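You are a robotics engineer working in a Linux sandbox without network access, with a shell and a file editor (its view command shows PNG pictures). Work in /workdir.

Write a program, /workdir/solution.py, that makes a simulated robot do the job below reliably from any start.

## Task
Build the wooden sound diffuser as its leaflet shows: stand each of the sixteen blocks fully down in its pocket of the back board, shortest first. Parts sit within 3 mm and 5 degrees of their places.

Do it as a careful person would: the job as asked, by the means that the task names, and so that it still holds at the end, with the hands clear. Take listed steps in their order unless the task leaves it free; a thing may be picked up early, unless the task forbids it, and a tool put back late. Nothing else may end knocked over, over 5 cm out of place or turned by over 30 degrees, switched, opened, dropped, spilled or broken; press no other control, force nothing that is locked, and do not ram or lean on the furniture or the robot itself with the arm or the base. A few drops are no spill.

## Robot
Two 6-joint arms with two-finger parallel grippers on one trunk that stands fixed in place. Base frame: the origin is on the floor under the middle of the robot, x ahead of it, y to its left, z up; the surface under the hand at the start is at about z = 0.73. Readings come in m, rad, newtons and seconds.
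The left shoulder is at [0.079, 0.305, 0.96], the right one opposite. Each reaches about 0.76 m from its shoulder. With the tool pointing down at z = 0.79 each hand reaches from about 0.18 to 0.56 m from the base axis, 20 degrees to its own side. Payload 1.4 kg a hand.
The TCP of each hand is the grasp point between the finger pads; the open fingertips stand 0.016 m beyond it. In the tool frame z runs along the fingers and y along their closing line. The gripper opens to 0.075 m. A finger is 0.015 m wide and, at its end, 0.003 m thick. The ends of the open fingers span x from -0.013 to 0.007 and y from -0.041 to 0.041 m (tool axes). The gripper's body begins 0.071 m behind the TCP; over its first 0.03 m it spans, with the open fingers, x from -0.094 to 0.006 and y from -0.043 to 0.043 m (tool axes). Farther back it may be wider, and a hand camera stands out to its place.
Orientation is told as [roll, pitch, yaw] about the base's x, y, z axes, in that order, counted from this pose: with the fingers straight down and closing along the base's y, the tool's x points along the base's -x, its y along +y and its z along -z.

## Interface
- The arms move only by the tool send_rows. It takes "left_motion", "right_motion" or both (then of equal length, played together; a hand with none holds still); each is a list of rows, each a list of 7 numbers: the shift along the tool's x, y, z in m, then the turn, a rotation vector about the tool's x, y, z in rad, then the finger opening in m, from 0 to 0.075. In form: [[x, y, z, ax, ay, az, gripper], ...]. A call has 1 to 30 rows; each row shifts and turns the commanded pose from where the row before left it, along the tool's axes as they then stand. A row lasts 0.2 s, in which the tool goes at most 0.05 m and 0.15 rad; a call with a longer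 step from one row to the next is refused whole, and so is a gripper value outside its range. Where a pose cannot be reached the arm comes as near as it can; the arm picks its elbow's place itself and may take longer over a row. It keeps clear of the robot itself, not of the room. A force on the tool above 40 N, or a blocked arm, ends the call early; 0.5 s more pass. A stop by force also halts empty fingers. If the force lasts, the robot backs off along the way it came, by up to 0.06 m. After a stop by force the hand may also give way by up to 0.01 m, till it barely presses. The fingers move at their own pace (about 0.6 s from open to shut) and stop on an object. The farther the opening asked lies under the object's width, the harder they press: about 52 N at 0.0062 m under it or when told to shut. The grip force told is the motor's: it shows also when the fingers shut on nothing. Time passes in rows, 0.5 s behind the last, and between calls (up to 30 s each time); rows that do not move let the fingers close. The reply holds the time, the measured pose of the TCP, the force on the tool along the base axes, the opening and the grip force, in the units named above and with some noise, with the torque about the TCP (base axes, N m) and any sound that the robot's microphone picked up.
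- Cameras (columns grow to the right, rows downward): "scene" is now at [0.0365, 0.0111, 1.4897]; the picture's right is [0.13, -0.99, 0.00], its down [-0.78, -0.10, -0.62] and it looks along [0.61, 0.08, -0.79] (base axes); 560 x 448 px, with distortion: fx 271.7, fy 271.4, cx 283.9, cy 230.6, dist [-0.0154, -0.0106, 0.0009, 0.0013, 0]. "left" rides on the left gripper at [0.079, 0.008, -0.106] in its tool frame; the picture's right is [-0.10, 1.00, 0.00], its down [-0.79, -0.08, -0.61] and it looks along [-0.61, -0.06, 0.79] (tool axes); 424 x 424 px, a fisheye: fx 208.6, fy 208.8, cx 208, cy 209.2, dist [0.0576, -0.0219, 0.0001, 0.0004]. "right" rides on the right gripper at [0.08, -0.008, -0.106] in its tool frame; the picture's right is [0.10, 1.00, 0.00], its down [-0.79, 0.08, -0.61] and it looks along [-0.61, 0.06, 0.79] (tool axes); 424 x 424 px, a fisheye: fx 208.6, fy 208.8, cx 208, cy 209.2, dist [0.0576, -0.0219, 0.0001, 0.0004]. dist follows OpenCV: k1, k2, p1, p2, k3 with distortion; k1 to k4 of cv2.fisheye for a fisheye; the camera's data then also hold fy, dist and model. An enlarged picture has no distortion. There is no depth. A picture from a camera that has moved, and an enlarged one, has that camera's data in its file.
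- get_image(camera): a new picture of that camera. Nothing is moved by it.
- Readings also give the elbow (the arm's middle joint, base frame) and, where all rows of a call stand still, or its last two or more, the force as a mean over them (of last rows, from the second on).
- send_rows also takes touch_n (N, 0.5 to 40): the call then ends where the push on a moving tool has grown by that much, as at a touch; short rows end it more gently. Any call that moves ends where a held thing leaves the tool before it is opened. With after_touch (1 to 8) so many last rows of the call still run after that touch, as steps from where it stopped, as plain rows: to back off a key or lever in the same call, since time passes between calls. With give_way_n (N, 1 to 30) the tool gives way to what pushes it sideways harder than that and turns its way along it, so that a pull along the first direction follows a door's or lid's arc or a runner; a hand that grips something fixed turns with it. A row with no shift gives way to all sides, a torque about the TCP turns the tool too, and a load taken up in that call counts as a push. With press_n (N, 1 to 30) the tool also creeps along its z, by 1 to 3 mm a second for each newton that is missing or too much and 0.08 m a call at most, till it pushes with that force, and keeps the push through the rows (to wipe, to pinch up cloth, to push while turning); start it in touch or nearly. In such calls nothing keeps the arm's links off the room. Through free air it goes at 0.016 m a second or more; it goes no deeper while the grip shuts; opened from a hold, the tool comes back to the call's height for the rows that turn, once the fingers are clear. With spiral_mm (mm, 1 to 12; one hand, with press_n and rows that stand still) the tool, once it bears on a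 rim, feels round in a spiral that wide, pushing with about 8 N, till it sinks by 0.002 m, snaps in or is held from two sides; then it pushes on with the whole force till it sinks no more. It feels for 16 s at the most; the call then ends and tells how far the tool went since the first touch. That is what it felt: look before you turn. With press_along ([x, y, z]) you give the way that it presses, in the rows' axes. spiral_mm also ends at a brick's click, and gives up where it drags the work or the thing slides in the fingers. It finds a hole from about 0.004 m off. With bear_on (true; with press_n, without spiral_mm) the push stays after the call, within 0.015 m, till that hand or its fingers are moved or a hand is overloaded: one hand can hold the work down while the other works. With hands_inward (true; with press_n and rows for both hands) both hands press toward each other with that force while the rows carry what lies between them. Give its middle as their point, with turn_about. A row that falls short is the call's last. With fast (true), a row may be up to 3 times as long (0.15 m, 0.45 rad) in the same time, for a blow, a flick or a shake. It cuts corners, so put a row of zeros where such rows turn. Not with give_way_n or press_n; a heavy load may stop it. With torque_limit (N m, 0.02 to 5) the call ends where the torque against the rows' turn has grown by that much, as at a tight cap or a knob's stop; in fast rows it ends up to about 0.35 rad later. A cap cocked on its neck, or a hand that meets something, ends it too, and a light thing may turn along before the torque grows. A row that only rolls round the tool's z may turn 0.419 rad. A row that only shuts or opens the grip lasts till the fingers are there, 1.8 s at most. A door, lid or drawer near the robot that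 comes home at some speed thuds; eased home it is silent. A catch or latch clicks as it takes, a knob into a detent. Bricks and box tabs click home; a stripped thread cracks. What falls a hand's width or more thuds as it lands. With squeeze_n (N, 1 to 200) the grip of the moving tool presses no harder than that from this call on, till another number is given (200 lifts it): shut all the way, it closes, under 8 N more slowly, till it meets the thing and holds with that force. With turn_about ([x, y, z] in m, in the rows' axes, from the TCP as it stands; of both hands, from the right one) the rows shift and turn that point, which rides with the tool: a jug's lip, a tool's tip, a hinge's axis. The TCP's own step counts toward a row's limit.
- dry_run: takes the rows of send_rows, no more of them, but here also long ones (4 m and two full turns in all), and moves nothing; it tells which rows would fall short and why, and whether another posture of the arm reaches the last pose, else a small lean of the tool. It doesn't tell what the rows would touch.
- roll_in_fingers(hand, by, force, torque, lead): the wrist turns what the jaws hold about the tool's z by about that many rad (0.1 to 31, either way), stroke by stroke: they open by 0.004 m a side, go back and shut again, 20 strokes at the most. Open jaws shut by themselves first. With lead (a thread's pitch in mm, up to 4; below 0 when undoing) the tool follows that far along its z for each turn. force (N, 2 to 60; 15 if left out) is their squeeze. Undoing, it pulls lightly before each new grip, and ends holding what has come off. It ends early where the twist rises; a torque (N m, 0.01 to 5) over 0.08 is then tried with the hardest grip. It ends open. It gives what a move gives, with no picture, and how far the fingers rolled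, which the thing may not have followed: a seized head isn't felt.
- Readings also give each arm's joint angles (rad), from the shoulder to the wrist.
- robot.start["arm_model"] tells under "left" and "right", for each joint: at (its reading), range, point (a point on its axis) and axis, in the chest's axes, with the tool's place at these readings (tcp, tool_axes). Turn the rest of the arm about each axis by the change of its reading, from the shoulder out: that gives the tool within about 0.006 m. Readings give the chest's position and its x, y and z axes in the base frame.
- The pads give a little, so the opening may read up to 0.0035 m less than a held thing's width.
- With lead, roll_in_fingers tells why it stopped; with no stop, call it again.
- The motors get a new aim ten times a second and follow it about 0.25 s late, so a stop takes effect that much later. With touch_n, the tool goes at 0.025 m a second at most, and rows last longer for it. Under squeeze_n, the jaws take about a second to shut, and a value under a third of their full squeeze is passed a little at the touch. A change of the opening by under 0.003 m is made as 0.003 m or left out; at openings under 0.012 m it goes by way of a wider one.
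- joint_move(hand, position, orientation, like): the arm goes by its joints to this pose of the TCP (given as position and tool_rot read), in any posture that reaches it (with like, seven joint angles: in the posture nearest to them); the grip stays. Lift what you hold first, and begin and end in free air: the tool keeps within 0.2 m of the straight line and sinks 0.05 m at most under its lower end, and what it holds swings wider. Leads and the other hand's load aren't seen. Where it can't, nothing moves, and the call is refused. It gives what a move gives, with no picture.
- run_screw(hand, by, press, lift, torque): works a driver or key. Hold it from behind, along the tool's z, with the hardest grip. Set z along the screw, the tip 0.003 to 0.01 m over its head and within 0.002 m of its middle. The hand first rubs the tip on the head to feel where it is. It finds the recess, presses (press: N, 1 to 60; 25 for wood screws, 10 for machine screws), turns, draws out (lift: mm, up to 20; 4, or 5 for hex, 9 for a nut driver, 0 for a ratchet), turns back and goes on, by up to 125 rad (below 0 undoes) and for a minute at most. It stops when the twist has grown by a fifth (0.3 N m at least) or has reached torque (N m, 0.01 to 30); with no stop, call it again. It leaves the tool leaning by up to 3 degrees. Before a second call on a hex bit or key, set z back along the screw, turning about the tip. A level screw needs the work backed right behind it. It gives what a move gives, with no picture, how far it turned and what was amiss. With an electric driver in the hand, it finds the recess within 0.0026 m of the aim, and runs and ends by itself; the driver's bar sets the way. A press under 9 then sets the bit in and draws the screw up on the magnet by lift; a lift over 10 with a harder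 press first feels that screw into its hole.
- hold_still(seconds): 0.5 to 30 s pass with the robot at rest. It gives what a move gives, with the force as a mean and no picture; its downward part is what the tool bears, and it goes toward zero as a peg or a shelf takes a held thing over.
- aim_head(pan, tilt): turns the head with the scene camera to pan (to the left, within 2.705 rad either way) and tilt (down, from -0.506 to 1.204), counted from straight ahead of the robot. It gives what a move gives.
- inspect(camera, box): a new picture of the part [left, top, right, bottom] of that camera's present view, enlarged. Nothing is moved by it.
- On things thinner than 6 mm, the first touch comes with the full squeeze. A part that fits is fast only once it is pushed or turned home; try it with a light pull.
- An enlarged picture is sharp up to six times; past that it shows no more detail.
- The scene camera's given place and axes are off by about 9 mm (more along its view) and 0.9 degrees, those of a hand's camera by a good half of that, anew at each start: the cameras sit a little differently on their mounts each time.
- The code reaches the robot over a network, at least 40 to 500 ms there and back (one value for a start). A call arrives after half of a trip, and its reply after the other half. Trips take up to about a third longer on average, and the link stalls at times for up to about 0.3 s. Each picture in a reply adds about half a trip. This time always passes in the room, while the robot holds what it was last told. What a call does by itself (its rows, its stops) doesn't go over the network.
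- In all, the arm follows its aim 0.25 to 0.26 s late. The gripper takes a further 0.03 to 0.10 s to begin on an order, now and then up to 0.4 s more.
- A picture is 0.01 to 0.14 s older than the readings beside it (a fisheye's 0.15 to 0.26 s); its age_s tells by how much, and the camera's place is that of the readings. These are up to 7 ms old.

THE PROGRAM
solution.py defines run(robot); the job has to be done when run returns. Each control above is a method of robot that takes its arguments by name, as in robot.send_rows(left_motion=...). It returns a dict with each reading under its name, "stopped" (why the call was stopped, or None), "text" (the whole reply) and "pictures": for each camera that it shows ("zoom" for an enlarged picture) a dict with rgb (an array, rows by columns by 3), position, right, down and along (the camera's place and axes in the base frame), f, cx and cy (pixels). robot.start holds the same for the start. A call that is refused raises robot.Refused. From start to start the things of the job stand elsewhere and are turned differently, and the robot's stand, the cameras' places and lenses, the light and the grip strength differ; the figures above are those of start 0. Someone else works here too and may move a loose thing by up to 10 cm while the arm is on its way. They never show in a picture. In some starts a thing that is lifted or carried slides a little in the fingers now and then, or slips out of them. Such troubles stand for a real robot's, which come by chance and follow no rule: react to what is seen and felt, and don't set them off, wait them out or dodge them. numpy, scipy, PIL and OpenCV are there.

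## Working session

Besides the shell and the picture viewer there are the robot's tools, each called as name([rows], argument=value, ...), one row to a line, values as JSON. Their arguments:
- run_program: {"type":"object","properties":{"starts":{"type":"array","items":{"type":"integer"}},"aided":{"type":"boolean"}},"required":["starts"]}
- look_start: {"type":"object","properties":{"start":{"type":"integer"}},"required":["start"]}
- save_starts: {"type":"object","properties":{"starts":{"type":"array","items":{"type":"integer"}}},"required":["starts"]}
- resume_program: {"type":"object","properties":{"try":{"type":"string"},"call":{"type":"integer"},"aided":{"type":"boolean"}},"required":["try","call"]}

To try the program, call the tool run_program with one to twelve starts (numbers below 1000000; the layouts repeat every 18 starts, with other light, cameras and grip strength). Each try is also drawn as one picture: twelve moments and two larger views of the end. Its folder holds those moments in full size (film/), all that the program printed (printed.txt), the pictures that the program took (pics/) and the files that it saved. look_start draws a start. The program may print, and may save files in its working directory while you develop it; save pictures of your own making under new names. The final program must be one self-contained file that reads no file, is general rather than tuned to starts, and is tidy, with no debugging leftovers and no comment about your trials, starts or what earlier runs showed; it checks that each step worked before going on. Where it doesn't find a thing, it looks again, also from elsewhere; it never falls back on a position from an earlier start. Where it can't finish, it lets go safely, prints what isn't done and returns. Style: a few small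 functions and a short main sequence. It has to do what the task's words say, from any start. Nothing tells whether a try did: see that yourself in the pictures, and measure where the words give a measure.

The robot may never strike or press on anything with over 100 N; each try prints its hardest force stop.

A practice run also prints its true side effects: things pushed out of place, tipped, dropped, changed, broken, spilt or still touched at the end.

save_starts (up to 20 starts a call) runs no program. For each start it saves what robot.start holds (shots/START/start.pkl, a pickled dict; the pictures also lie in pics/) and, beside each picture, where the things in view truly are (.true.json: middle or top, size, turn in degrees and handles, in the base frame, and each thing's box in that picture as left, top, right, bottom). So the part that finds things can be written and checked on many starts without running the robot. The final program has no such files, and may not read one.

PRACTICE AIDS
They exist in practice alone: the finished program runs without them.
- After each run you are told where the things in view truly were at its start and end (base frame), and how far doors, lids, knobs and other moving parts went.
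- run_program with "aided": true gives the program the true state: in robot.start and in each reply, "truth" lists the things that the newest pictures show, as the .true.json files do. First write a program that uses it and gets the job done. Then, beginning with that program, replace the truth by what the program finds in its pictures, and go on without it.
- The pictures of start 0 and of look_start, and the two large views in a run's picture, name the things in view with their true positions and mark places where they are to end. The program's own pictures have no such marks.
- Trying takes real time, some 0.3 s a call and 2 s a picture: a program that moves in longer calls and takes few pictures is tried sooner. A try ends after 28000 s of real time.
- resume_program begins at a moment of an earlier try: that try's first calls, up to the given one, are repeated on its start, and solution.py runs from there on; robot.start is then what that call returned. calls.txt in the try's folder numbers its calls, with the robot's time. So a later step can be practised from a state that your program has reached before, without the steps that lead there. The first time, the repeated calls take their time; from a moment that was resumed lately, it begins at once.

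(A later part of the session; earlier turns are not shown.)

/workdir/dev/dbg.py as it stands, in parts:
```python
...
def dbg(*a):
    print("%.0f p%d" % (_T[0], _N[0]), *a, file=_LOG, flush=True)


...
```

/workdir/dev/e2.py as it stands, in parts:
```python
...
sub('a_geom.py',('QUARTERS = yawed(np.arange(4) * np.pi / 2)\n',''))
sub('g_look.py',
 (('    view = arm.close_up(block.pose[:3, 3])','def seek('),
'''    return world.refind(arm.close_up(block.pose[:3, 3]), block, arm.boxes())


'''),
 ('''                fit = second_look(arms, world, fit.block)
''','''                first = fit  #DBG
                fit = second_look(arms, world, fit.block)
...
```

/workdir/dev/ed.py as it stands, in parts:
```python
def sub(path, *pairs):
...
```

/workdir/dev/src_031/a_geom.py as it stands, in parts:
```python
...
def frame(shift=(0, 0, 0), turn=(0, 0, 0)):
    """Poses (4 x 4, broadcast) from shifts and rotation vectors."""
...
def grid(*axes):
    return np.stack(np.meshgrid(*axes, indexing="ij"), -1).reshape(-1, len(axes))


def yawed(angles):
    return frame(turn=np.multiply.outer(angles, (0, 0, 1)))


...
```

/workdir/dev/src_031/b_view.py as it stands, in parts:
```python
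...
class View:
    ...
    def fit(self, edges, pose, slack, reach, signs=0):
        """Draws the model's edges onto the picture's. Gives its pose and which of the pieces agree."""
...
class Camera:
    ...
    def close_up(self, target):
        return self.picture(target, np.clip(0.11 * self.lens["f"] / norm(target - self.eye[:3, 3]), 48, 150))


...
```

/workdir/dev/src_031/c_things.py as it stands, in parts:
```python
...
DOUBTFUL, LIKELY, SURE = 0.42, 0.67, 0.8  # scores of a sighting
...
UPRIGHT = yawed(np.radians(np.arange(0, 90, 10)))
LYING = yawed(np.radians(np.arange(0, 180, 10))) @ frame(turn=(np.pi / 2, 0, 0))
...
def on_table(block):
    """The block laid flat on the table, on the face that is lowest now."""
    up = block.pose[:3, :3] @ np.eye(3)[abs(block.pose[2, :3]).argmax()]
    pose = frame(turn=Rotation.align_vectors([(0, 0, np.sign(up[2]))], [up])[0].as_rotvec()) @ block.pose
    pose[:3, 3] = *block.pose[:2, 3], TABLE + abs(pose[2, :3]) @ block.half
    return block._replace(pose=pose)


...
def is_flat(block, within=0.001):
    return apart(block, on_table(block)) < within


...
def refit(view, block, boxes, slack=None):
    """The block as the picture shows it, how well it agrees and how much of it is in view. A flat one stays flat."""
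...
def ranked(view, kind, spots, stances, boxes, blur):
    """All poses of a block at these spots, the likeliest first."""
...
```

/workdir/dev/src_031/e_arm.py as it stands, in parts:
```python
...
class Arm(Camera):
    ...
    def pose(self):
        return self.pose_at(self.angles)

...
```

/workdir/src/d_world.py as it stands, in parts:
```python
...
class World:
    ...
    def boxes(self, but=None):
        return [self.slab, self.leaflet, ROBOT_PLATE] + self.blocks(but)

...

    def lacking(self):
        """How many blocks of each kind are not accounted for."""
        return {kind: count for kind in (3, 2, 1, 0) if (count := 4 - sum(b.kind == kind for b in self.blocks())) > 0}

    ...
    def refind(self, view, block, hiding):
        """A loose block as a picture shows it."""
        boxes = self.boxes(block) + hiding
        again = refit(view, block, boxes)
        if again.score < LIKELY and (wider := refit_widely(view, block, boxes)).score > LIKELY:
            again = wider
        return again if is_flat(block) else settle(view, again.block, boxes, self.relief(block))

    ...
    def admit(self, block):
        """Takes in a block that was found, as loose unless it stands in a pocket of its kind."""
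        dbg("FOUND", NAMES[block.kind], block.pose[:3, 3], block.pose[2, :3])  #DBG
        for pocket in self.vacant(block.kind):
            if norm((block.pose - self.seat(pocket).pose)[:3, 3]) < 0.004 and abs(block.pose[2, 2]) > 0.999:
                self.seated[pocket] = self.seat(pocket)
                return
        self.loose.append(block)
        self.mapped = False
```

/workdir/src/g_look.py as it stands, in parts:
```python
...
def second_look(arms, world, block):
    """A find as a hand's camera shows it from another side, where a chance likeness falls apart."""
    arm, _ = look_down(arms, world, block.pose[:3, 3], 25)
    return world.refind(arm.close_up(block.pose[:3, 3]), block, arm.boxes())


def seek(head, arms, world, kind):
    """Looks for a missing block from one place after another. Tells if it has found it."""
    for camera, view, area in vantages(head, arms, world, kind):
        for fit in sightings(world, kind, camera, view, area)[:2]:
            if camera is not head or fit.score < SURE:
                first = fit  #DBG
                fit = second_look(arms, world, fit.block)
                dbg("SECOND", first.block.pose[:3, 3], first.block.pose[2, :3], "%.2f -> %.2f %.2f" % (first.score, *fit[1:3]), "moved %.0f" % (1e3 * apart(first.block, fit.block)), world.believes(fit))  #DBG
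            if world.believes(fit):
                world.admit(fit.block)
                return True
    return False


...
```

```bash
cd /workdir; cat src/f_plan.py
```

```text
# ---------------------------------------------------------------- planning

Move = namedtuple("Move", "cost arm block grasp width goal pocket")
TURNS = frame(turn=Rotation.create_group("O").as_rotvec())
SAME_STANCE = TURNS[abs(TURNS[:, 2, 2]) > 0.9]
LEANS = np.radians([-50, -45, -40, -35, -25, -15, -8, -2, 4, 10, 15, 20, 25, 30, 35, 40, 45, 50, 55])
FINGERS = hand_points(WIDTH)[:, 2] > -0.059
DIAGONAL, COMFORT = 0.055, 4.2


def grasps(block, width):
    """Tool poses at which the fingers hold a block from above, by two faces or two edges, and a cost for each."""
    poses, costs = [], []
    turns = TURNS if width == WIDTH else yawed(np.pi / 4) @ SAME_STANCE
    for turn in turns[(block.pose @ turns)[:, 2, 2] > 0.55]:
        half = abs(turn[:3, :3].T) @ block.half
        play = (width == WIDTH) * max(half[0] - 0.02, 0.009 * (block.pose[0, 3] < 0.21))
        depths = (0.014, 0.024) if abs(2 * half[1] - width) < 0.002 else ()
        for lean, depth, shift in grid(LEANS, depths, (-play, 0, play) if play > 0.001 else [0]):
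            pad = half[2] - depth + 0.008 * (np.cos(lean) + abs(np.sin(lean)))
            poses.append(turn @ frame((shift, 0, pad), (0, -lean, 0)) @ DOWN @ frame((0, 0, -0.008)))
            costs.append(3 * (lean - 0.2) ** 2 + 0.004 / depth + 0.5 * (shift != 0) + 2 * (width != WIDTH))
    poses = np.reshape(poses, (-1, 4, 4))
    clear = ~inside(apply(poses, hand_points(width)[~FINGERS]), Box(np.eye(4), block.half + 0.008)).any(1)
    return poses[clear], np.array(costs)[clear]


def spare(angles):
    """How far the joints are from their limits."""
    return np.minimum(angles - LIMITS[0], LIMITS[1] - angles).min(-1)


def body_shortfall(arm, angles):
    """How far the hand would have to move out to clear the robot's shoulder, and up to clear its plate."""
    as_read_and_true = np.array([arm.forward(angles), arm.pose_at(angles)])
    x, y, z = np.moveaxis(apply(as_read_and_true, hand_points(DIAGONAL)), -1, 0)
    out = np.interp(z, (0.92, 0.95), (0.035, 0.055)) - np.hypot(x - arm.root[0], y - arm.root[1])
    up = (PLATE_TOP + 0.012) * (x < PLATE_EDGE + np.where(z > PLATE_UNDERSIDE, 0.004, -0.02)) - z
    return out[0].max(-1), up.max((0, -1))


def backed(poses, rise):
    """Where the hand comes down from: higher up in the plane of its fingers, and clear of the robot's plate."""
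    way = np.multiply.outer(np.clip(18 * (0.22 - poses[..., 0, 3]), 0, 0.7), (1, 0, 0)) + (0, 0, 1)
    way -= (way * poses[..., :3, 1]).sum(-1, keepdims=True) * poses[..., :3, 1]
    return frame(rise * way / way[..., 2:]) @ poses


def room(poses, terrain, width, part=slice(None)):
    """The widest margin that the hand, or a part of it, keeps from everything with its fingers opened by as much."""
    margins, free = np.zeros(len(poses)), np.arange(len(poses))
    for margin, heights in zip(MARGINS, terrain):
        hand = hand_points(min(width + 2 * margin, 0.075))[part]
        free = free[shortfall(apply(poses[free], hand), heights) < -0.002 - margin / 8]
        margins[free] = margin
    return margins


def blind(arm, poses):
    """Whether the robot's plate hides each pose's place from the hand's camera on the way down."""
    eyes, spots = (backed(poses, 0.035) @ arm.mount)[:, :3, 3], poses[:, :3, 3]
    share = np.clip((eyes[:, 2] - PLATE_TOP) / (eyes[:, 2] - spots[:, 2]), 0, 1)
    return eyes[:, 0] + share * (spots[:, 0] - eyes[:, 0]) < PLATE_EDGE + 0.005


def effort(arm, poses, terrain, width, rise=0.07):
    """A cost for coming down to each pose from so high; endless where the arm can't."""
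    costs = np.full(len(poses), np.inf)
    able = np.nonzero(poses[:, 2, 2] < -0.5)[0]
    if len(able):
        angles = arm.angles_for(np.array([backed(poses[able], share * rise) for share in (0, 0.4, 1)]))
        slack = spare(angles).min(0)
        near = (slack > 0.04) & (poses[able, 0, 3] < 0.34)
        if near.any():
            slack[near] *= np.max(body_shortfall(arm, angles[:, near]), (0, 1)) < 0
        able, slack = able[slack > 0.04], slack[slack > 0.04]
    if len(able):
        with np.errstate(divide="ignore"):
            costs[able] = (0.008 / room(poses[able], terrain, width)) ** 2 + 0.03 / slack + 6 * blind(arm, poses[able])
    for failure in arm.failures:
        costs += np.maximum(2.5 - 6 * norm((poses - failure)[:, :3] * (1, 1, 1, 15), axis=(1, 2)), 0)
    return costs


def easiest(arm, block, holds, width, taking, goal, terrain):
    """The best of these holds for bringing a block to a goal, any way round."""
    ends = goal @ SAME_STANCE
    poses = (ends[:, None] @ holds).reshape(-1, 4, 4)
    costs = effort(arm, poses, terrain, width, max(0.07, 0.02 + HEIGHTS[block.kind])).reshape(len(ends), -1) + taking
    end, hold = np.unravel_index(costs.argmin(), costs.shape)
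    return Move(costs.min(), arm, block, holds[hold], width, ends[end], None)


def moves(arms, world, block, goals, width=WIDTH):
    """For each goal the easiest way to bring the block there with one grip."""
    best = [Move(np.inf, None, block, None, width, goal, None) for goal in goals]
    terrain, (holds, base) = world.terrain(block), grasps(block, width)
    for arm in arms:
        taking = base + effort(arm, block.pose @ holds, terrain, width)
        able = np.isfinite(taking)
        for i, goal in enumerate(goals if able.any() else ()):
            if taking.min() < best[i].cost:
                move = easiest(arm, block, holds[able], width, taking[able], goal, terrain)
                best[i] = move if move.cost < best[i].cost else best[i]
    return best


def placements(arms, world, blocks):
    """A move into a pocket for each of these blocks of one kind, with the pockets shared out for the best."""
    others = stamp(world.ground.copy(), [b for b in world.loose if all(b is not block for block in blocks)])
    pockets = [pocket for pocket in world.vacant(blocks[0].kind)
               if shortfall(apply(world.board, POCKETS[pocket] + BLOCK_SHELL * (0.021, 0.021, 0)), others) < 0.002]
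    table = [moves(arms, world, block, [world.seat(pocket).pose for pocket in pockets]) for block in blocks]
    costs = np.array([[min(move.cost, 99) for move in row] for row in table])
    return [table[i][j]._replace(pocket=pockets[j]) for i, j in zip(*linear_sum_assignment(costs))]


def free_places(world, block, stances):
    """Poses in which a block could be set down on the table, at the most open spots."""
    empty = np.uint8(world.relief(block) < TABLE + 0.003)
    clearance = CELL * cv2.distanceTransform(empty, cv2.DIST_L2, 5) * world.field
    rule_out(clearance, block.pose, 0.025)
    places = []
    while len(places) < 10 and clearance.max() > norm((stances[0, :2, :3] * block.half).sum(1)) + 0.006:
        spot = frame((*MAP_CORNER + CELL * np.array(np.unravel_index(clearance.argmax(), MAP_SHAPE)), 0))
        rule_out(clearance, spot, 0.05)
        places.append([on_table(block._replace(pose=spot @ stance)).pose for stance in stances])
    return places


def relays(arms, world, block, stances, width=WIDTH):
    """For each free spot the easiest way to set the block down there, the best first."""
    goals = [pose for place in free_places(world, block, stances) for pose in place]
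    options = moves(arms, world, block, goals, width)
    spots = [options[first:first + len(stances)] for first in range(0, len(options), len(stances))]
    return sorted((move for move in (min(spot, key=cost_of) for spot in spots) if move.arm), key=cost_of)


def cost_of(move):
    return move.cost


def imagined(world, move):
    """The world as it would be after a block was set down."""
    after = copy.copy(world)
    after.forget(move.block)
    after.loose.append(move.block._replace(pose=move.goal))
    return after


def set_aside(arms, world, block):
    """Ways to stand a block on a free spot, or else to lay it down where it can be stood up afterward."""
    options = relays(arms, world, block, UPRIGHT[::3])
    if not options or options[0].cost > COMFORT:
        options = sorted(options + relays(arms, world, block, UPRIGHT[::3], DIAGONAL), key=cost_of)
    if options:
        return options
    for move in relays(arms, world, block, LYING[::3]):
        after = imagined(world, move)
        upright = [on_table(block._replace(pose=frame(move.goal[:3, 3]) @ stance)).pose for stance in UPRIGHT[::3]]
        standing = min(map(cost_of, moves(arms, after, after.loose[-1], upright)))
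        options.append(move._replace(cost=move.cost + min(standing, 20)))
    return sorted(options, key=cost_of)


def nearest_rest(arm, world):
    """The handiest way to set down the block that a hand holds, upright if possible."""
    block, terrain = arm.held._replace(pose=arm.pose @ arm.held.pose), world.terrain()
    places = free_places(world, block, UPRIGHT[::3]) + free_places(world, block, LYING[::3])
    move = min((easiest(arm, block, inv(arm.held.pose)[None], round(arm.gap, 3),
                        5 * norm((goal - block.pose)[:2, 3]) - 4 * abs(goal[2, 2]), goal, terrain)
                for place in places for goal in place), key=cost_of, default=None)
    if move is None or move.cost == np.inf:
        raise Mishap("there is no free place for the block")
    return move


def in_the_way(arms, world, block):
    """What the best grip on a block costs, with the clearing of its way, and the loose blocks to be cleared."""
    bare, others = copy.copy(world), [other for other in world.loose if other is not block]
    bare.loose, best = [], (np.inf, [])
    maps = [stamp(np.zeros(MAP_SHAPE), grown([other], MARGINS[3])) for other in others]
    for width in (WIDTH, DIAGONAL):
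        holds, costs = grasps(block, width)
        costs += np.min([effort(arm, block.pose @ holds, bare.terrain(), width) for arm in arms], axis=0)
        points = apply(block.pose @ holds, hand_points(width + 2 * MARGINS[3]))
        met = np.reshape([shortfall(points, heights) > 0 for heights in maps], (len(maps), len(holds)))
        costs += 2.5 * met.sum(0)
        if costs.min(initial=np.inf) < best[0]:
            best = costs.min(), list(itertools.compress(others, met[:, costs.argmin()]))
    return best


def detours(arms, world, due):
    """Ways to set a due block or one that is in the way down elsewhere, costed with what is left to do then."""
    queue = list(due)
    for rank, block in enumerate(queue):
        options, is_due = set_aside(arms, world, block), rank < len(due)
        if is_due or not options or options[0].cost > COMFORT:
            queue += [other for other in in_the_way(arms, world, block)[1] if all(other is not b for b in queue)]
        for move in options if is_due else options[:4]:
            after = imagined(world, move)
            left = [other for other in after.loose if other.kind == due[0].kind]
            later = min(map(cost_of, placements(arms, after, left)), default=np.inf)
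            if later > COMFORT:
                later = min(later, (12 if is_due else 3) + min(in_the_way(arms, after, other)[0] for other in left))
            yield move._replace(cost=move.cost + later)


def next_move(arms, world, patience):
    """Fallen blocks go back to the table, then the shortest go in, by a detour if need be. None if nothing can go."""
    for block in sorted((block for block in world.loose if not is_flat(block)), key=lambda block: -block.pose[2, 3]):
        for move in set_aside(arms, world, block):
            return move
    due = [block for block in world.loose if block.kind == world.due()]
    options = [move for move in placements(arms, world, due) if move.arm] if due else []
    if not options or patience and min(map(cost_of, options)) > COMFORT:
        options += detours(arms, world, due)
    return min(options, key=cost_of, default=None)
```

```bash
cd /workdir; cat src/c_things.py; cat dev/v2.py
```

```text
# ---------------------------------------------------------------- board and leaflet in pictures

WOOD = np.array((140, 115, 76))
SHEET = frame(turn=(0, -np.pi / 3, 0))
SHEET_HALF = np.array((0.15, 0.212, 0.002))
MAP_MIDDLE, MAP_PITCH = np.array((0.066, -0.126, 0)), 0.0206
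INKS = np.array([(0, 0.1, 0.55), (0.5, 0.25, 0.1), (-0.6, -0.15, 0), (0.1, -0.2, -0.65)])


def tints(rgb):
    """How red, how yellow and how light each colour is."""
    r, g, b = np.moveaxis(np.log(rgb + 8), -1, 0)
    return r - g, g - b, (r + g + b) / 3


def balance(view, board):
    """The gains that give the board's border its usual colour."""
    border = apply(board, pieces(square(0, 0.096), 12).mean(1))
    return WOOD / np.median(view.colours(border[view.shows(border)]), axis=0)


def find_board(view, near, spread, yaws):
    """The board's pose in the picture, or None."""
    xs, ys = (np.arange(-spread, spread, 0.009) + middle for middle in near)
    slack = (0.01, 0.01, 0.02, 0.03, 0.03, 0.1)
    pose, score = view.locate(RIM_EDGES, placings(xs, ys, RIM, yaws), slack, 0.01, RIM_SIGNS)
    return pose if score > 0.7 else None


def find_plate(view):
    """The pose in which the picture shows the robot's base frame, from the edge of its dark plate."""
    edge = pieces(np.array([[(PLATE_EDGE, side, PLATE_TOP) for side in (-0.22, 0.22)]]), 44)
    poses = frame(np.outer(np.arange(-0.036, 0.036, 0.001), (1, 0, 0)))
    light = tints(view.colours(apply(poses, edge.mean(1))))[2].mean(1)
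    rise = light[4:] - light[:-4]
    return view.fit(edge, poses[4 + (rise > 0.4 * rise.max()).argmax()], (0.01, *[1e-5] * 4, 0.03), 0.007)[0]


def find_leaflet(view, board):
    """The leaflet that leans behind the board, as a thin box, or None."""
    rim = square((1, 0, 0), 1) * SHEET_HALF
    cells = [square(MAP_MIDDLE + centre * MAP_PITCH / PITCH, MAP_PITCH / 2) for centre in POCKETS]
    edges = apply(SHEET, np.concatenate([pieces(rim, 16), *cells]))
    poses = placings(board[0, 3] + np.arange(0.12, 0.36, 0.008), board[1, 3] + np.arange(-0.2, 0.2, 0.008),
                     TABLE, np.arange(-0.3, 0.3, 0.04))
    pose, score = view.locate(edges, poses, (0.01, 0.01, 0.005, 1e-5, 0.01, 0.15), 0.008)
    return Box(pose @ SHEET @ frame((SHEET_HALF[0], 0, 0)), SHEET_HALF) if score > 0.5 else None


def read_map(view, leaflet, boxes):
    """The kind of block for each pocket, as the leaflet's view from above shows it, or None."""
    spots = POCKETS[:, None] * MAP_PITCH / PITCH + grid(*[np.linspace(-0.006, 0.006, 4)] * 2, [0])
    spots = apply(leaflet.pose, spots + MAP_MIDDLE - (SHEET_HALF[0], 0, 0))
    shown = view.shows(spots, grown(boxes, 0.002))
    seen = shown.any(1)
    if seen.sum() < 15:
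        return None
    cells = (np.array(tints(view.colours(spots))) * shown).sum(2).T / np.maximum(shown.sum(1), 1)[:, None]
    cost = norm((cells - cells[seen].mean(0))[:, None] - INKS, axis=2) * seen[:, None]
    kinds = linear_sum_assignment(cost.repeat(4, axis=1))[1] // 4
    return list(kinds) if (cost[range(16), kinds] <= cost.min(1)).all() else None


# ---------------------------------------------------------------- blocks in pictures

Block = namedtuple("Block", "pose half kind")
Sighting = namedtuple("Sighting", "block score shown edges")
DOUBTFUL, LIKELY, SURE = 0.42, 0.67, 0.8  # scores of a sighting
BLOCK_PIECES, BLOCK_SIDES = pieces(CUBE_EDGES, 4), np.repeat(CUBE_EDGES.mean(1), 4, axis=0)
BLOCK_SKIN = np.concatenate([np.roll(grid((-1, 1), (-0.6, 0, 0.6), (-0.6, 0, 0.6)), i, 1) for i in range(3)])
BLOCK_SHELL = np.array([point for point in grid(*[np.linspace(-1, 1, 7)] * 3) if abs(point).max() == 1])
UPRIGHT = yawed(np.radians(np.arange(0, 90, 10)))
LYING = yawed(np.radians(np.arange(0, 180, 10))) @ frame(turn=(np.pi / 2, 0, 0))
TUMBLED = np.concatenate([yawed(yaw) @ frame(turn=(tilt, 0, 0)) @ yawed(np.arange(7) * np.pi / 14)
                          for tilt in np.linspace(0, np.pi / 2, 8)
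                          for yaw in np.linspace(0, 2 * np.pi, int(28 * np.sin(tilt)) + 1, endpoint=False)])


def make_block(kind, pose):
    return Block(pose, np.array((WIDTH, WIDTH, HEIGHTS[kind])) / 2, kind)


def on_table(block):
    """The block laid flat on the table, on the face that is lowest now."""
    up = block.pose[:3, :3] @ np.eye(3)[abs(block.pose[2, :3]).argmax()]
    pose = frame(turn=Rotation.align_vectors([(0, 0, np.sign(up[2]))], [up])[0].as_rotvec()) @ block.pose
    pose[:3, 3] = *block.pose[:2, 3], TABLE + abs(pose[2, :3]) @ block.half
    return block._replace(pose=pose)


def apart(block, other):
    """How far the corners of a block are from those of another."""
    return norm(apply(other.pose - block.pose, CORNERS * block.half), axis=1).max()


def is_flat(block, within=0.001):
    return apart(block, on_table(block)) < within


def coloured(rgb, kind):
    red, yellow, light = tints(rgb)
    return [(abs(red - 0.14) < 0.2) & (abs(yellow - 0.34) < 0.3) & (light > 3.4),
            (red > 0.3) & (yellow > 0.25) & (yellow + 0.7 * light > 3.3),
            red < -0.1,
            (red > 0.55 * yellow) & (yellow < 0.65) & (light < 4.7)][kind]


def outline(view, block, boxes):
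    """The pieces of a block's chamfered edges that should be in view."""
    beyond = (BLOCK_SIDES * apply(inv(block.pose), view.pose[:3, 3]) - block.half) * abs(BLOCK_SIDES)
    faces = beyond > 0
    insets = np.where(faces.sum(1, keepdims=True) == 2, 0.5, faces == (beyond.sum(1, keepdims=True) > -CHAMFER))
    edges = (BLOCK_PIECES * block.half - CHAMFER * (insets * BLOCK_SIDES)[:, None])[faces.any(1)]
    return edges[view.shows(apply(block.pose, edges), boxes).all(1)]


def refit(view, block, boxes, slack=None):
    """The block as the picture shows it, how well it agrees and how much of it is in view. A flat one stays flat."""
    flat, up = is_flat(block), abs(block.pose[2, :3]) > 0.9
    if slack is None:
        slack = np.r_[0.005 * ~up, 0.15 * up] + 1e-5 if flat else np.repeat((0.005, 0.1), 3)
    for span in (0.005, 0.002):
        pose, agree = view.fit(outline(view, block, boxes), block.pose, slack, span)
        block = block._replace(pose=pose)
    top = apply(pose, BLOCK_SKIN[np.trunc(BLOCK_SKIN) @ pose[2, :3] > 0.57] * block.half)
    shown = view.shows(top, boxes)
    colour = coloured(view.colours(top[shown]), block.kind).sum() / max(shown.sum(), 1)
    edges = agree.sum() / (len(agree) + 3)
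    score = edges * np.clip(colour / 0.75, 0.65, 1)  # glare can wash the colour out
    return Sighting(on_table(block) if flat else block, score, min(len(agree) / 32, shown.mean()), edges)


def score_of(sighting):
    return sighting.score


def refit_widely(view, block, boxes):
    """The same for a block that may be a finger's width from where it was thought to be."""
    steps = np.linspace(-0.012, 0.012, 9)
    stances = yawed(np.linspace(-0.2, 0.2, 5)) @ frame(-block.pose[:3, 3]) @ block.pose
    poses = ranked(view, block.kind, block.pose[:3, 3] + grid(steps, steps, [0]), stances, [], 0.002)
    return max((refit(view, block._replace(pose=pose), boxes) for pose in poses[:6]), key=score_of)


def ranked(view, kind, spots, stances, boxes, blur):
    """All poses of a block at these spots, the likeliest first."""
    poses, half = (frame(spots)[:, None] @ stances).reshape(-1, 4, 4), make_block(kind, None).half
    if not len(poses):
        return poses
    eyes = ((view.pose[:3, 3] - poses[:, None, :3, 3]) @ poses[:, :3, :3])
    facing = (CUBE_EDGES.mean(1) * eyes > half).any(-1).repeat(2, axis=1)
    return poses[np.argsort(-view.scan(pieces(CUBE_EDGES, 2) * half, poses, blur, facing, boxes))]


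def convincing(sighting, boxes, overlap):
    body = apply(sighting.block.pose, BLOCK_SHELL * (sighting.block.half - overlap))
    return sighting.score > LIKELY and sighting.shown > 0.55 and not any(inside(body, box).any() for box in boxes)


def search_flat(view, kind, stances, area, boxes):
    """What looks like blocks of a kind that rest flat on the table, the best first."""
    rise = abs(stances[0, 2, :3]) @ make_block(kind, None).half
    spots = grid(np.arange(*area[0], 0.003), np.arange(*area[1], 0.003), [TABLE + rise])
    probes = spots[:, None] + grid((-0.01, 0.01), (-0.01, 0.01), [rise])
    right = coloured(view.colours(probes), kind)
    spots, probes, right = (array[right.any(1)] for array in (spots, probes, right))
    shown = view.shows(probes, boxes)
    keep = (right & shown).any(1) & (right | ~shown).all(1)
    for box in grown(boxes, 0.012):
        keep &= ~inside(spots - (0, 0, rise - 0.014), box)
    poses, found = ranked(view, kind, spots[keep], stances, boxes, 0.0015), []
    for _ in range(14):
        if len(poses):
            others = boxes + [sighting.block for sighting in found]
            sighting = refit(view, make_block(kind, poses[0]), others)
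            good = convincing(sighting, others, 0.002)
            found += [sighting] * bool(good)
            poses = poses[norm(poses[:, :2, 3] - poses[0, :2, 3], axis=1) > (0.03 if good else 0.008)]
    return sorted(found, key=score_of, reverse=True)


def settle(view, block, boxes, relief):
    """Slides a tumbled block along the line of sight till it rests on something, and fits it there."""
    ray = block.pose[:3, 3] - view.pose[:3, 3]
    poses = frame(np.outer(np.linspace(0.06, -0.06, 61), ray)) @ block.pose
    sunk = shortfall(apply(poses, BLOCK_SHELL * (block.half - 0.002)), relief)
    block = block._replace(pose=poses[np.maximum(sunk, -0.002).argmin()])
    free = refit(view, block, boxes, np.repeat((0.001, 0.1), 3))
    flat = refit(view, on_table(free.block), boxes)
    return flat if is_flat(free.block, 0.008) and flat.score > free.score - 0.1 else free


def search_tumbled(view, kind, spot, boxes, relief):
    """The best fits of a block in any pose near a spot."""
    steps = np.linspace(-0.018, 0.018, 9)
    spots = spot + grid(steps, steps, [0]) @ view.pose[:3, :3].T
    poses = ranked(view, kind, spots[coloured(view.colours(spots), kind)], TUMBLED, [], 0.002)
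    fits = sorted((refit(view, make_block(kind, pose), boxes) for pose in poses[:30]), key=score_of)
    return [settle(view, fit.block, boxes, relief) for fit in fits[-4:]]


def suspects(view, kind, area, boxes, relief, weight):
    """Spots at which a kind's colour shows and no known thing does, the strongest first."""
    sign, scale = view.blank(np.float32(coloured(view.rgb, kind)), boxes) * weight, view.scale((0.42, 0, TABLE))
    spots = grid(np.arange(*area[0], 0.004), np.arange(*area[1], 0.004), [0.02])
    spots[:, 2] += cv2.blur(relief, (15, 15))[cell_of(spots)]
    strength = view.sample(cv2.GaussianBlur(sign, (0, 0), 0.014 * scale), view.pixels(spots))
    strength *= view.shows(spots, [ROBOT_PLATE])
    for _ in range(8):
        if strength.max() > 0.12:
            spot = spots[strength.argmax()]
            strength[norm(view.pixels(spots) - view.pixels(spot), axis=1) < 0.03 * view.scale(spot)] = 0
            yield spot
from h import *
import h
from t3 import world_of
D=[]
for s in (305,323,341,292,303,288,289,290,294):
    run=f'034_start{s}'; S=pickle.load(open(f'../runs/{run}/st_end.pkl','rb')); P=pics(run); W=world_of(run,'st_end')
    for d in S['views']:
        v=View(P[d['n']],d['gains']); v.pose=d['pose']; b=Block(*d['block'])
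        own=[x for x in W.loose if norm((x.pose-b.pose)[:3,3])<1e-6]
        D.append((s,d,v,b,W.boxes(own[0] if own else None)+[Box(*x) for x in d['hand']]))
def wide(v,b,st,boxes):
    rise=abs(st[0,2,:3])@b.half; s=np.linspace(-.012,.012,9)
    poses=ranked(v,b.kind,grid(s+b.pose[0,3],s+b.pose[1,3],[TABLE+rise]),st,[],.002)
    return max((refit(v,b._replace(pose=p),boxes) for p in poses[:6]),key=score_of)
src=open('../src/b_view.py').read()
if __name__=='__main__':
  for tol in (0,.0009,.0013):
    t=src[src.index('    def fit('):src.index('    def locate(')].replace('0.8 + 0.0003 * self.focal / seen[:, 2]','np.maximum(0.8 + 0.0003 * self.focal / seen[:, 2], %f * self.focal / seen[:, 2])'%tol)
    exec('class X:\n'+t,h.__dict__); View.fit=h.X.fit
    R=np.array([(d['tag']=='true',b.kind,abs(b.pose[2,2])>.9,refit(v,b,boxes).score,wide(v,b,UPRIGHT,boxes).score,wide(v,b,LYING,boxes).score) for s,d,v,b,boxes in D])
    print('tol',tol)
    for name,m in (('pale',(R[:,0]>0)&(R[:,1]==0)),('orange',(R[:,0]>0)&(R[:,1]==1))):
        up=R[m,3:5].max(1); print(name,m.sum(),'lowest up',np.sort(up)[:6].round(2),'up-lying',np.sort(up-R[m,5])[:6].round(2))
    m=R[:,0]==0; print('phantom',m.sum(),'up',np.sort(R[m,4])[-6:].round(2),'lying',np.sort(R[m,5])[-6:].round(2))
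```

```bash
cd /workdir; cat src/a_geom.py src/e_arm.py; cat dev/ed.py
```

```text
"""Builds the skyline diffuser: sixteen blocks, shortest first, into the pockets that the leaflet shows."""
import contextlib
import copy
import functools
import itertools
from collections import namedtuple

import cv2
import numpy as np
from numpy.linalg import inv, norm
from scipy.optimize import linear_sum_assignment
from scipy.spatial.transform import Rotation

NAMES = ("pale", "orange", "teal", "dark")
HEIGHTS = (0.03, 0.05, 0.07, 0.09)
WIDTH, PITCH, POCKET, BOARD_HALF, POCKET_DEPTH = 0.04, 0.045, 0.041, 0.104, 0.0125
TABLE, RIM, CHAMFER = 0.73, 0.758, 0.0015


class Mishap(Exception):
    """A step has not worked; the table has to be looked at anew."""


# ---------------------------------------------------------------- geometry

def frame(shift=(0, 0, 0), turn=(0, 0, 0)):
    """Poses (4 x 4, broadcast) from shifts and rotation vectors."""
    shift, turn = np.broadcast_arrays(np.array(shift, float), np.array(turn, float))
    pose = np.tile(np.eye(4), shift.shape[:-1] + (1, 1))
    pose[..., :3, :3] = Rotation.from_rotvec(turn.reshape(-1, 3).copy()).as_matrix().reshape(shift.shape + (3,))
    pose[..., :3, 3] = shift
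    return pose


def twist(pose):
    return np.r_[pose[:3, 3], Rotation.from_matrix(pose[:3, :3]).as_rotvec()]


def apply(pose, points):
    """Every pose applied to every point."""
    moved = points.reshape(-1, 3) @ np.swapaxes(pose[..., :3, :3], -1, -2) + pose[..., None, :3, 3]
    return moved.reshape(pose.shape[:-2] + points.shape)


def grid(*axes):
    return np.stack(np.meshgrid(*axes, indexing="ij"), -1).reshape(-1, len(axes))


def yawed(angles):
    return frame(turn=np.multiply.outer(angles, (0, 0, 1)))


def square(centre, half):
    corners = np.array([(-1, -1, 0), (1, -1, 0), (1, 1, 0), (-1, 1, 0)]) * half + centre
    return np.stack([corners, np.roll(corners, -1, 0)], 1)


def pieces(edges, count):
    """Cuts each edge into short pieces."""
    t = ((np.arange(count)[:, None] + (0.15, 0.85)) / count)[..., None]
    return (edges[:, None, None, 0] * (1 - t) + edges[:, None, None, 1] * t).reshape(-1, 2, 3)


def raised(poses, rise):
    return frame(np.multiply.outer(rise, (0, 0, 1))) @ poses


Box = namedtuple("Box", "pose half")
CORNERS = grid((-1, 1), (-1, 1), (-1, 1))
CUBE_EDGES = np.array([(a, b) for a, b in itertools.combinations(CORNERS, 2) if (a != b).sum() == 1])
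DOWN = frame(turn=(0, np.pi, 0))
POCKETS = grid(np.linspace(1.5, -1.5, 4) * PITCH, np.linspace(1.5, -1.5, 4) * PITCH, [0])
RIM_EDGES = np.concatenate([pieces(square(centre, POCKET / 2), 3) for centre in POCKETS]
                           + [pieces(square(0, BOARD_HALF), 12)])
RIM_SIGNS = np.r_[np.ones(192), np.zeros(48)]
PLATE_EDGE, PLATE_TOP, PLATE_UNDERSIDE = 0.162, 0.86, 0.79
ROBOT_PLATE = Box(frame((PLATE_EDGE - 0.195, 0, PLATE_TOP - 0.035)), np.array((0.2, 0.4, 0.037)))
CELL, MAP_CORNER, MAP_SHAPE = 0.002, np.array((0.1, -0.6)), (400, 520)


def grown(boxes, margin):
    return [Box(box.pose, box.half + margin) for box in boxes]


def inside(points, box):
    return (abs(apply(inv(box.pose), points)) < box.half).all(-1)


def disc(radius):
    return cv2.getStructuringElement(cv2.MORPH_ELLIPSE, (2 * int(radius) + 1,) * 2)


def cell_of(points):
    """The cells of a height map that lie under these points."""
    cells = np.clip(np.rint((points[..., :2] - MAP_CORNER) / CELL).astype(np.int32), 0, np.int32(MAP_SHAPE) - 1)
    return cells[..., 0], cells[..., 1]


def rule_out(cells, pose, radius):
    cv2.circle(cells, tuple(map(int, cell_of(pose[:3, 3])[::-1])), int(radius / CELL), 0, -1)


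def stamp(heights, boxes):
    """Raises a height map to the tops of these boxes."""
    for box in boxes:
        for axis in np.nonzero(abs(box.pose[2, :3]) > 0.05)[0]:
            spans = [np.linspace(-half, half, int(1600 * half) + 2) for half in box.half]
            spans[axis] = [np.sign(box.pose[2, axis]) * box.half[axis]]
            points = apply(box.pose, grid(*spans))
            np.maximum.at(heights, cell_of(points), points[:, 2])
    return heights


def shortfall(points, heights):
    """How far each set of points would have to rise to lie above a height map."""
    return (heights[cell_of(points)] - points[..., 2]).max(-1)


# ---------------------------------------------------------------- the arms

LINKS = np.array([(0, 0, 0), (0.02, 0, 0), (0, 0, 0.264), (0.245, 0, 0.06), (0, 0, -0.074), (0, 0, 0)])
AXES = np.eye(3)[[2, 1, 1, 1, 0, 2]]
TOOL = frame((-0.044, 0, -0.1663)) @ DOWN
LIMITS = np.array([(-1.7, -1.53, -0.95, -3.1, -1.53, -2.05), (1.7, 2.05, 1.48, -0.035, 1.53, 2.05)])
FRICTION = np.array((0.008, 0.017, 0.014, 0.010, 0.009, 0.010))
WRIST_LEAD = np.array((0, 0, 0, 0.55, 0.55, 0.55))
APPROACH, SHOULDER = np.array((0, 0, 0, -1, 1, 1)), np.eye(6)[1]
FINGER = np.array([(0.016, -0.009, 0.003), (0.002, -0.018, 0.005), (-0.016, -0.033, 0.010),
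                   (-0.030, -0.053, 0.018), (-0.045, -0.080, 0.032), (-0.070, -0.097, 0.036)])  # z, back, thickness
FINGER_LINES = np.array([[(6, 0, 15.5), (-4.5, 0, 15.5)], [(-4.5, 0, 15.5), (-16, 0, 3.5)],
                         [(-16, 0, 3.5), (-23, 0, -6)], [(7, 6.3, -7), (7, 2.6, 13.5)],
                         [(7, 11, -21), (7, 6.3, -7)]]) / 1000
PALM = Box(frame((-0.044, 0, -0.085)), np.array((0.052, 0.045, 0.025)))


def pointing(point, yaw, lean):
    """A tool pose that points down, leaning forward by so many degrees."""
    return frame(point, (0, 0, np.radians(yaw))) @ frame(turn=(0, -np.radians(lean), 0)) @ DOWN


@functools.lru_cache(64)
def hand_points(gap):
    """Points all over the fingers, the palm and the camera, in the tool's frame."""
    z = np.r_[np.arange(0.016, -0.03, -0.005), np.arange(-0.034, -0.071, -0.009)]
    back, thick = (np.interp(-z, -FINGER[:, 0], FINGER[:, i]) for i in (1, 2))
    fingers = [np.c_[0.0075 + share * (back - 0.0075), side * (gap / 2 + face * thick), z]
               for side, face, share in grid((-1, 1), (0, 1), np.linspace(0, 1, 5))]
    palm = apply(PALM.pose, grid(np.linspace(-1, 1, 6), np.linspace(-1, 1, 5), (-1, 1)) * PALM.half)
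    camera = grid(np.linspace(0.072, 0.106, 3), np.linspace(-0.024, 0.024, 4), (-0.109, -0.141))
    stalk = grid((0.02, 0.037, 0.055), (-0.015, 0.015), [-0.12])
    return np.concatenate([*fingers, palm, camera, stalk])


def hand_boxes(pose, gap):
    """Boxes that hold the fingers and the palm: what hides the table from the hand's camera."""
    boxes = [Box(frame(((back + 0.008) / 2, side * (gap + thick) / 2, (front + z) / 2)),
                 np.array((0.008 - back, thick + 0.001, front - z)) / 2)
             for (front, _, _), (z, back, thick) in zip(FINGER, FINGER[1:]) for side in (-1, 1)]
    return [Box(pose @ box.pose, box.half) for box in boxes + [PALM]]


class Arm(Camera):
    """One arm. Its joints' offsets are learnt from pictures and their friction from readings."""

    def __init__(self, robot, name):
        super().__init__(robot, name)
        self.side = 1 if name == "left" else -1
        self.root = np.array((0.06, 0.3 * self.side, 0.96))
        self.home = pointing((0.27, 0.45, 1.0), 20, 0) if name == "left" else pointing((0.25, -0.52, 1.0), -30, 0)
        self.errors, self.doubt = np.zeros(9), np.diag(np.r_[[0.025] * 6, [0.015] * 3] ** 2)
        self.bias, self.friction = np.zeros(6), FRICTION
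        self.read(robot.start)
        self.aims, self.adrift, self.opening, self.held = self.angles, False, 0.075, None
        self.mount = inv(self.pose) @ View(self.lens).pose
        self.failures = []  # tool poses at which something went wrong

    def forward(self, angles):
        pose = frame(self.root)
        for i in range(6):
            pose = pose @ frame(LINKS[i], np.multiply.outer(angles[..., i], AXES[i]))
        return pose @ TOOL

    def inverse(self, poses, least_elbow=-np.pi):
        wrist = poses @ inv(TOOL)
        x, y, z = np.moveaxis(wrist[..., :3, 3] - self.root, -1, 0)
        swing = np.arctan2(y, x)
        turn = yawed(-swing) @ wrist
        pitch = np.arctan2(turn[..., 0, 2], turn[..., 2, 2])
        out, up = np.hypot(x, y) - 0.02 + 0.074 * np.sin(pitch), z + 0.074 * np.cos(pitch)
        upper, fore = norm(LINKS[2]), norm(LINKS[3])
        kink = np.arctan2(LINKS[3, 0], LINKS[3, 2])
        bend = np.arccos(np.clip((out ** 2 + up ** 2 - upper ** 2 - fore ** 2) / (2 * upper * fore), -1, 1))
        bend = np.maximum(bend, least_elbow + kink)
        shoulder = np.arctan2(out, up) - np.arctan2(fore * np.sin(bend), upper + fore * np.cos(bend))
        elbow = bend - kink
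        return np.stack([swing, shoulder, elbow, pitch - shoulder - elbow,
                         -np.arcsin(turn[..., 1, 2].clip(-1, 1)), np.arctan2(turn[..., 1, 0], turn[..., 1, 1])], -1)

    def pose_at(self, angles):
        """Where the tool truly is at these readings."""
        return frame(self.errors[6:]) @ self.forward(angles + self.errors[:6])

    def angles_for(self, poses, least_elbow=-np.pi):
        return self.inverse(frame(-self.errors[6:]) @ poses, least_elbow + self.errors[2]) - self.errors[:6]

    @property
    def pose(self):
        return self.pose_at(self.angles)

    @property
    def eye(self):
        return self.pose @ self.mount

    def rates(self, point):
        """How a point that rides with the tool shifts and turns as each joint turns."""
        moves = self.pose_at(self.angles + 1e-5 * np.eye(6)) @ inv(self.pose)
        return np.array([np.r_[apply(move, point) - point, twist(move)[3:]] for move in moves]).T / 1e-5

    def learn(self, pose):
        """Takes in where a picture has shown the tool to be."""
        self.doubt += np.diag(np.r_[[0.004] * 6, [0.0005] * 3] ** 2)
        for _ in range(2):
            rates = np.c_[self.rates(self.pose[:3, 3]), np.eye(6, 3)]
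            miss = np.r_[(pose - self.pose)[:3, 3], twist(pose @ inv(self.pose))[3:]]
            noise = np.diag(np.repeat((1e-4, 5e-4), 3) ** 2)
            gain = self.doubt @ rates.T @ inv(rates @ self.doubt @ rates.T + noise)
            self.errors += gain @ miss
        self.doubt -= gain @ rates @ self.doubt

    def read(self, reply):
        turn = Rotation.from_euler("xyz", reply[self.name + "_tool_rot"]).as_rotvec()
        self.angles = self.inverse(frame(reply[self.name + "_position"], turn) @ DOWN)
        self.gap, self.joints = reply[self.name + "_finger_gap"], reply[self.name + "_joint angles"]
        _T[0], self.reply = reply["time"], reply  #DBG

    def rows(self, aims):
        """Rows that take the commanded pose through these joint angles."""
        rows, start = [], self.forward(self.aims)
        for goal in self.forward(np.array(aims)):
            step = twist(inv(start) @ goal)
            for left in range(int(max(norm(step[:3]) / 0.049, norm(step[3:]) / 0.148)) + 1, 0, -1):
                step = twist(inv(start) @ goal) / left
                start = start @ frame(step[:3], step[3:])
                rows.append([*map(float, step), float(self.opening)])
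        return rows

    def send(self, aims):
        rows, self.aims = self.rows(aims), aims[-1]
        dropped = spill(self, rows)  #DBG
        for first in range(0, len(rows), 30):
            reply = self.robot.send_rows(**{self.name + "_motion": rows[first:first + 30]})
            self.read(reply)
            if "short" in reply["text"]: dbg("SHORT", [l for l in reply["text"].splitlines() if "short" in l][0][:200])  #DBG
            self.adrift |= "out of reach" in reply["text"]
            if reply["stopped"]:
                self.halt(reply["stopped"])
        if dropped: raise Mishap("test drop")  #DBG

    def halt(self, reason):
        self.aims = self.angles + self.bias
        self.reset()
        raise Mishap(reason)

    def reset(self):
        """Makes the commanded pose known again: it shifts where a call ends early or falls short."""
        self.adrift, pose = False, self.forward(self.aims)
        turn = Rotation.from_matrix((pose @ DOWN)[:3, :3]).as_euler("xyz")
        before = self.pose  #DBG
        self.read(self.robot.joint_move(hand=self.name, position=pose[:3, 3].tolist(), orientation=turn.tolist(),
                                        like=[float(angle) for angle in self.joints]))
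        dbg("RESET", deg(twist(inv(before) @ self.pose)).round(1))  #DBG

    def drive(self, path, rest):
        """Goes through joint angles, a row for each, leading each joint by what its friction holds it back."""
        moves = np.diff([self.angles, *path], axis=0)
        senses = np.sign(moves) * (abs(moves) > 1e-4)
        aims = path + self.bias + self.friction * senses + WRIST_LEAD * np.r_[moves[1:], np.zeros((1, 6))]
        self.send([*aims] + [aims[-1]] * rest)
        if VERBOSE: dbg("drive", self.name, len(aims), "err mm", (self.pose - self.pose_at(path[-1]))[:3, 3] * 1e3, "mrad", (self.angles - path[-1]) * 1e3, "sense", senses[-1], "lag", (aims[-1] - self.angles) * 1e3)  #DBG
        return senses[-1], path[-1] - self.angles

    def follow(self, corners, speed, rest=2):
        """Goes through these joint angles at an even speed."""
        corners = np.array([self.angles, *corners])
        poses = self.forward(corners)
        steps = np.array([twist(step) for step in inv(poses[:-1]) @ poses[1:]])
        way = np.r_[0, np.cumsum(np.maximum(norm(steps[:, :3], axis=1), 0.3 * norm(steps[:, 3:], axis=1)) + 1e-9)]
        marks = np.r_[min(way[-1] / 9, 0.001), np.linspace(0, way[-1], int(way[-1] / (0.2 * speed)) + 2)[1:]]
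        senses, miss = self.drive(np.array([np.interp(marks, way, joint) for joint in corners.T]).T, rest)
        if rest and abs(miss).max() > 0.04: dbg("MISS", miss)  #DBG
        if rest and abs(miss).max() > 0.12:
            self.halt("the arm does not get where it was sent")
        if rest and abs(miss).max() < 0.025:
            lesson = 0.2 * miss.clip(-0.006, 0.006) * abs(senses)
            self.bias += lesson
            self.friction = np.clip(self.friction + senses * lesson, FRICTION / 2, FRICTION * 1.7)

    def holds(self):
        return bool(self.held) and WIDTH - 0.003 < self.gap < 2 * abs(self.held.pose[1, :3]) @ self.held.half + 0.002

    def reach(self, poses):
        return np.clip(self.angles_for(poses, LIMITS[0, 2] + 0.02), LIMITS[0] + 0.02, LIMITS[1] - 0.02)

    def slide(self, pose, speed, rest=2):
        """Goes to a pose along a straight line."""
        start, shares = self.pose, np.linspace(0, 1, 7)[1:, None]
        step = twist(inv(start) @ pose) * shares
        self.follow(self.reach(start @ frame(step[:, :3], step[:, 3:])), speed, rest)

    def trim(self, miss, within):
        """Clears a miss in x, y and yaw by the wrist alone. Joints stick, so each try backs off and comes again."""
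        aims = self.angles + self.bias
        aims += (self.aims - aims) * (0.5, 1, 0.5, 0, 0, 0) + self.friction * APPROACH
        stroke = APPROACH * (2 * FRICTION + 0.013)
        for attempt in range(8):
            error, point = miss()
            if VERBOSE: dbg("trim miss", error * 1e3)  #DBG
            if norm(error * (1, 1, 0.03)) < within * (1 + attempt / 5):
                break
            turns = np.linalg.solve(self.rates(point)[[0, 1, 5], 3:], error).clip(-0.06, 0.06)
            aims[3:] += turns * (1 if attempt < 2 else 0.7)
            self.send([aims + share * stroke for share in (-1, -1, -1, 0.45, -0.3, -0.3, -0.3)])
        dbg("trim", attempt, miss()[0] * 1e3)  #DBG
        if norm(miss()[0] * (1, 1, 0.03)) > 0.006:
            self.halt("the hand can't be lined up")

    def grip(self, opening):
        self.opening = opening
        self.drive([self.angles], 4)

    def boxes(self, held=True):
        """The hand and what it holds."""
        load = [Box(self.pose @ self.held.pose, self.held.half + 0.002)] if self.held and held else []
        return hand_boxes(self.pose, self.gap) + load
def sub(path, *pairs):
    path='/workdir/src/'+path if '/' not in path else path
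    s=open(path).read()
    for a,b in pairs:
        if isinstance(a,tuple):
            i=s.index(a[0]); j=s.index(a[1],i+1) if a[1] else len(s); s=s[:i]+b+s[j:]
        else:
            assert s.count(a)==1,(path,a,s.count(a)); s=s.replace(a,b)
    open(path,'w').write(s)
```

```bash
cd /workdir/dev; cp -r ../src src_033; cat > /tmp/e1.py <<'EOF'
from ed import sub
sub('c_things.py',
 (('def refit_widely(', 'def ranked('), '''def refit_widely(view, block, boxes, stances=None):
    """The same for a block that may be a finger's width from where it was thought to be, or in another stance."""
    steps = np.linspace(-0.012, 0.012, 9)
    if stances is None:
        stances = yawed(np.linspace(-0.2, 0.2, 5)) @ frame(-block.pose[:3, 3]) @ block.pose
    else:
        block = on_table(block._replace(pose=frame(block.pose[:3, 3]) @ stances[0]))
    poses = ranked(view, block.kind, block.pose[:3, 3] + grid(steps, steps, [0]), stances, [], 0.002)
    return max((refit(view, block._replace(pose=pose), boxes) for pose in poses[:6]), key=score_of)


'''),
 ('''def coloured(rgb, kind):''', '''def is_upright(block):
    return abs(block.pose[2, 2]) > 0.999


def coloured(rgb, kind):'''))
sub('d_world.py', ('< 0.004 and abs(block.pose[2, 2]) > 0.999:', '< 0.004 and is_upright(block):'))
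sub('g_look.py',
 ('''    return world.refind(arm.close_up(block.pose[:3, 3]), block, arm.boxes())
''', '''    view = arm.close_up(block.pose[:3, 3])
    fits = [world.refind(view, block, arm.boxes())]
    if is_flat(fits[0].block, 0.008):
        fits += [refit_widely(view, block, world.boxes() + arm.boxes(), stances) for stances in (UPRIGHT, LYING)]
    dbg("  stances", [(round(float(f.score), 2), is_upright(f.block)) for f in fits])  #DBG
    return max(fits, key=world.credit)
'''),
 ('''key=score_of, reverse=True)


def second_look''', '''key=world.credit, reverse=True)


def second_look'''),
 ('if camera is not head or fit.score < SURE:', 'if camera is not head or fit.score < SURE or not is_upright(fit.block):'))
sub('d_world.py', ('''    def lacking(self):''', '''    def credit(self, sighting):
        """Ranks rival fits. A stubby block looks much the same lying, so one that nobody has touched counts as upright."""
        return sighting.score + is_upright(sighting.block) * (0.02 if self.counted else 0.15)

    def lacking(self):'''))
EOF
python /tmp/e1.py; python -c "
from scipy.spatial.transform import Rotation
print(Rotation.create_group('O').as_rotvec()[:5])"; cat v1.py | head -40
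```

```text
[[ 3.14159265  0.          0.        ]
 [ 0.          3.14159265  0.        ]
 [ 0.          0.          3.14159265]
 [ 0.          0.          0.        ]
 [ 1.20919958 -1.20919958 -1.20919958]]
from h import *
from t3 import world_of
from u1 import arms_of
def reg(run,P,n,W,arm,m):
    """pose of picture n (registered on picture m, same arm pose)"""
    A=Arm(Fake(0),arm.name); S=pickle.load(open(f'../runs/{run}/st_m162.pkl','rb'))['arms'][arm.name=='right']
    nominal=inv(A.forward(A.angles))@View(A.lens).pose
    arm.angles=arm.inverse(View(P[m]).pose@inv(nominal)); arm.gap=.075
    w=View(P[m],S['gains']); w.pose=arm.eye; ok=w.register(*W.landmarks(w,arm.boxes()),np.array((.25,.15,TABLE)),0.015)
    v=View(P[n],S['gains']); v.pose=w.pose; arm.learn(w.pose@inv(arm.mount)); return v,getattr(w,"score",0)
run='033_start179'; P=pics(run); W=world_of(run,'st_m162'); arm=arms_of(run,'st_m162',17)[0]
TC=pickle.load(open('truecam.pkl','rb')); D=W.board@inv(frame((*TC[17][1][:2,3],RIM)))
T=[make_block(k,D@M) for k,M in truth(17)]; b=[x for x in T if x.kind==0 and x.pose[0,3]<.21][0]; print(b.pose[:3,3])
W.seated={}; W.loose=[x for x in T if x is not b]; ims=[]
for n,m in ((26,25),(48,47),(108,107),(158,158),(159,159)):
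    v,sc=reg(run,P,n,W,arm,m); boxes=W.boxes()+arm.boxes(); area=b.pose[:2,3,None]+(-.02,.02)
    f=refit(v,b,boxes); print(n,'reg %.2f'%sc,'true-start %.2f %.2f %.2f'%f[1:],(f.block.pose-b.pose)[:3,3]*1e3)
    for name,st in (('up',UPRIGHT),('ly',LYING)):
        rise=abs(st[0,2,:3])@b.half; s=np.linspace(-.015,.015,11)
        poses=ranked(v,0,grid(s+b.pose[0,3],s+b.pose[1,3],[TABLE+rise]),st,[],.002)
        g=max((refit(v,b._replace(pose=p),boxes) for p in poses[:6]),key=score_of); print('    ',name,'%.2f %.2f %.2f'%g[1:],(g.block.pose-b.pose)[:3,3]*1e3)
    E_=outline(v,f.block,boxes); _,ag=v.fit(E_,f.block.pose,np.full(6,1e-5),.002); Ew=apply(f.block.pose,E_)
    im=draw(v,[(Ew[ag],(0,255,0)),(Ew[~ag],(255,0,0))],2); c=(v.pixels(b.pose[:3,3])*2).astype(int); r=int(.05*v.scale(b.pose[:3,3])*2*1.3)
    ims.append(cv2.resize(cv2.getRectSubPix(np.ascontiguousarray(im),(2*r,2*r),tuple(map(float,c))),(380,380)))
sheet('z',ims,5)Traceback (most recent call last):
  File "/tmp/e1.py", line 1, in <module>
    from ed import sub
ModuleNotFoundError: No module named 'ed'
```

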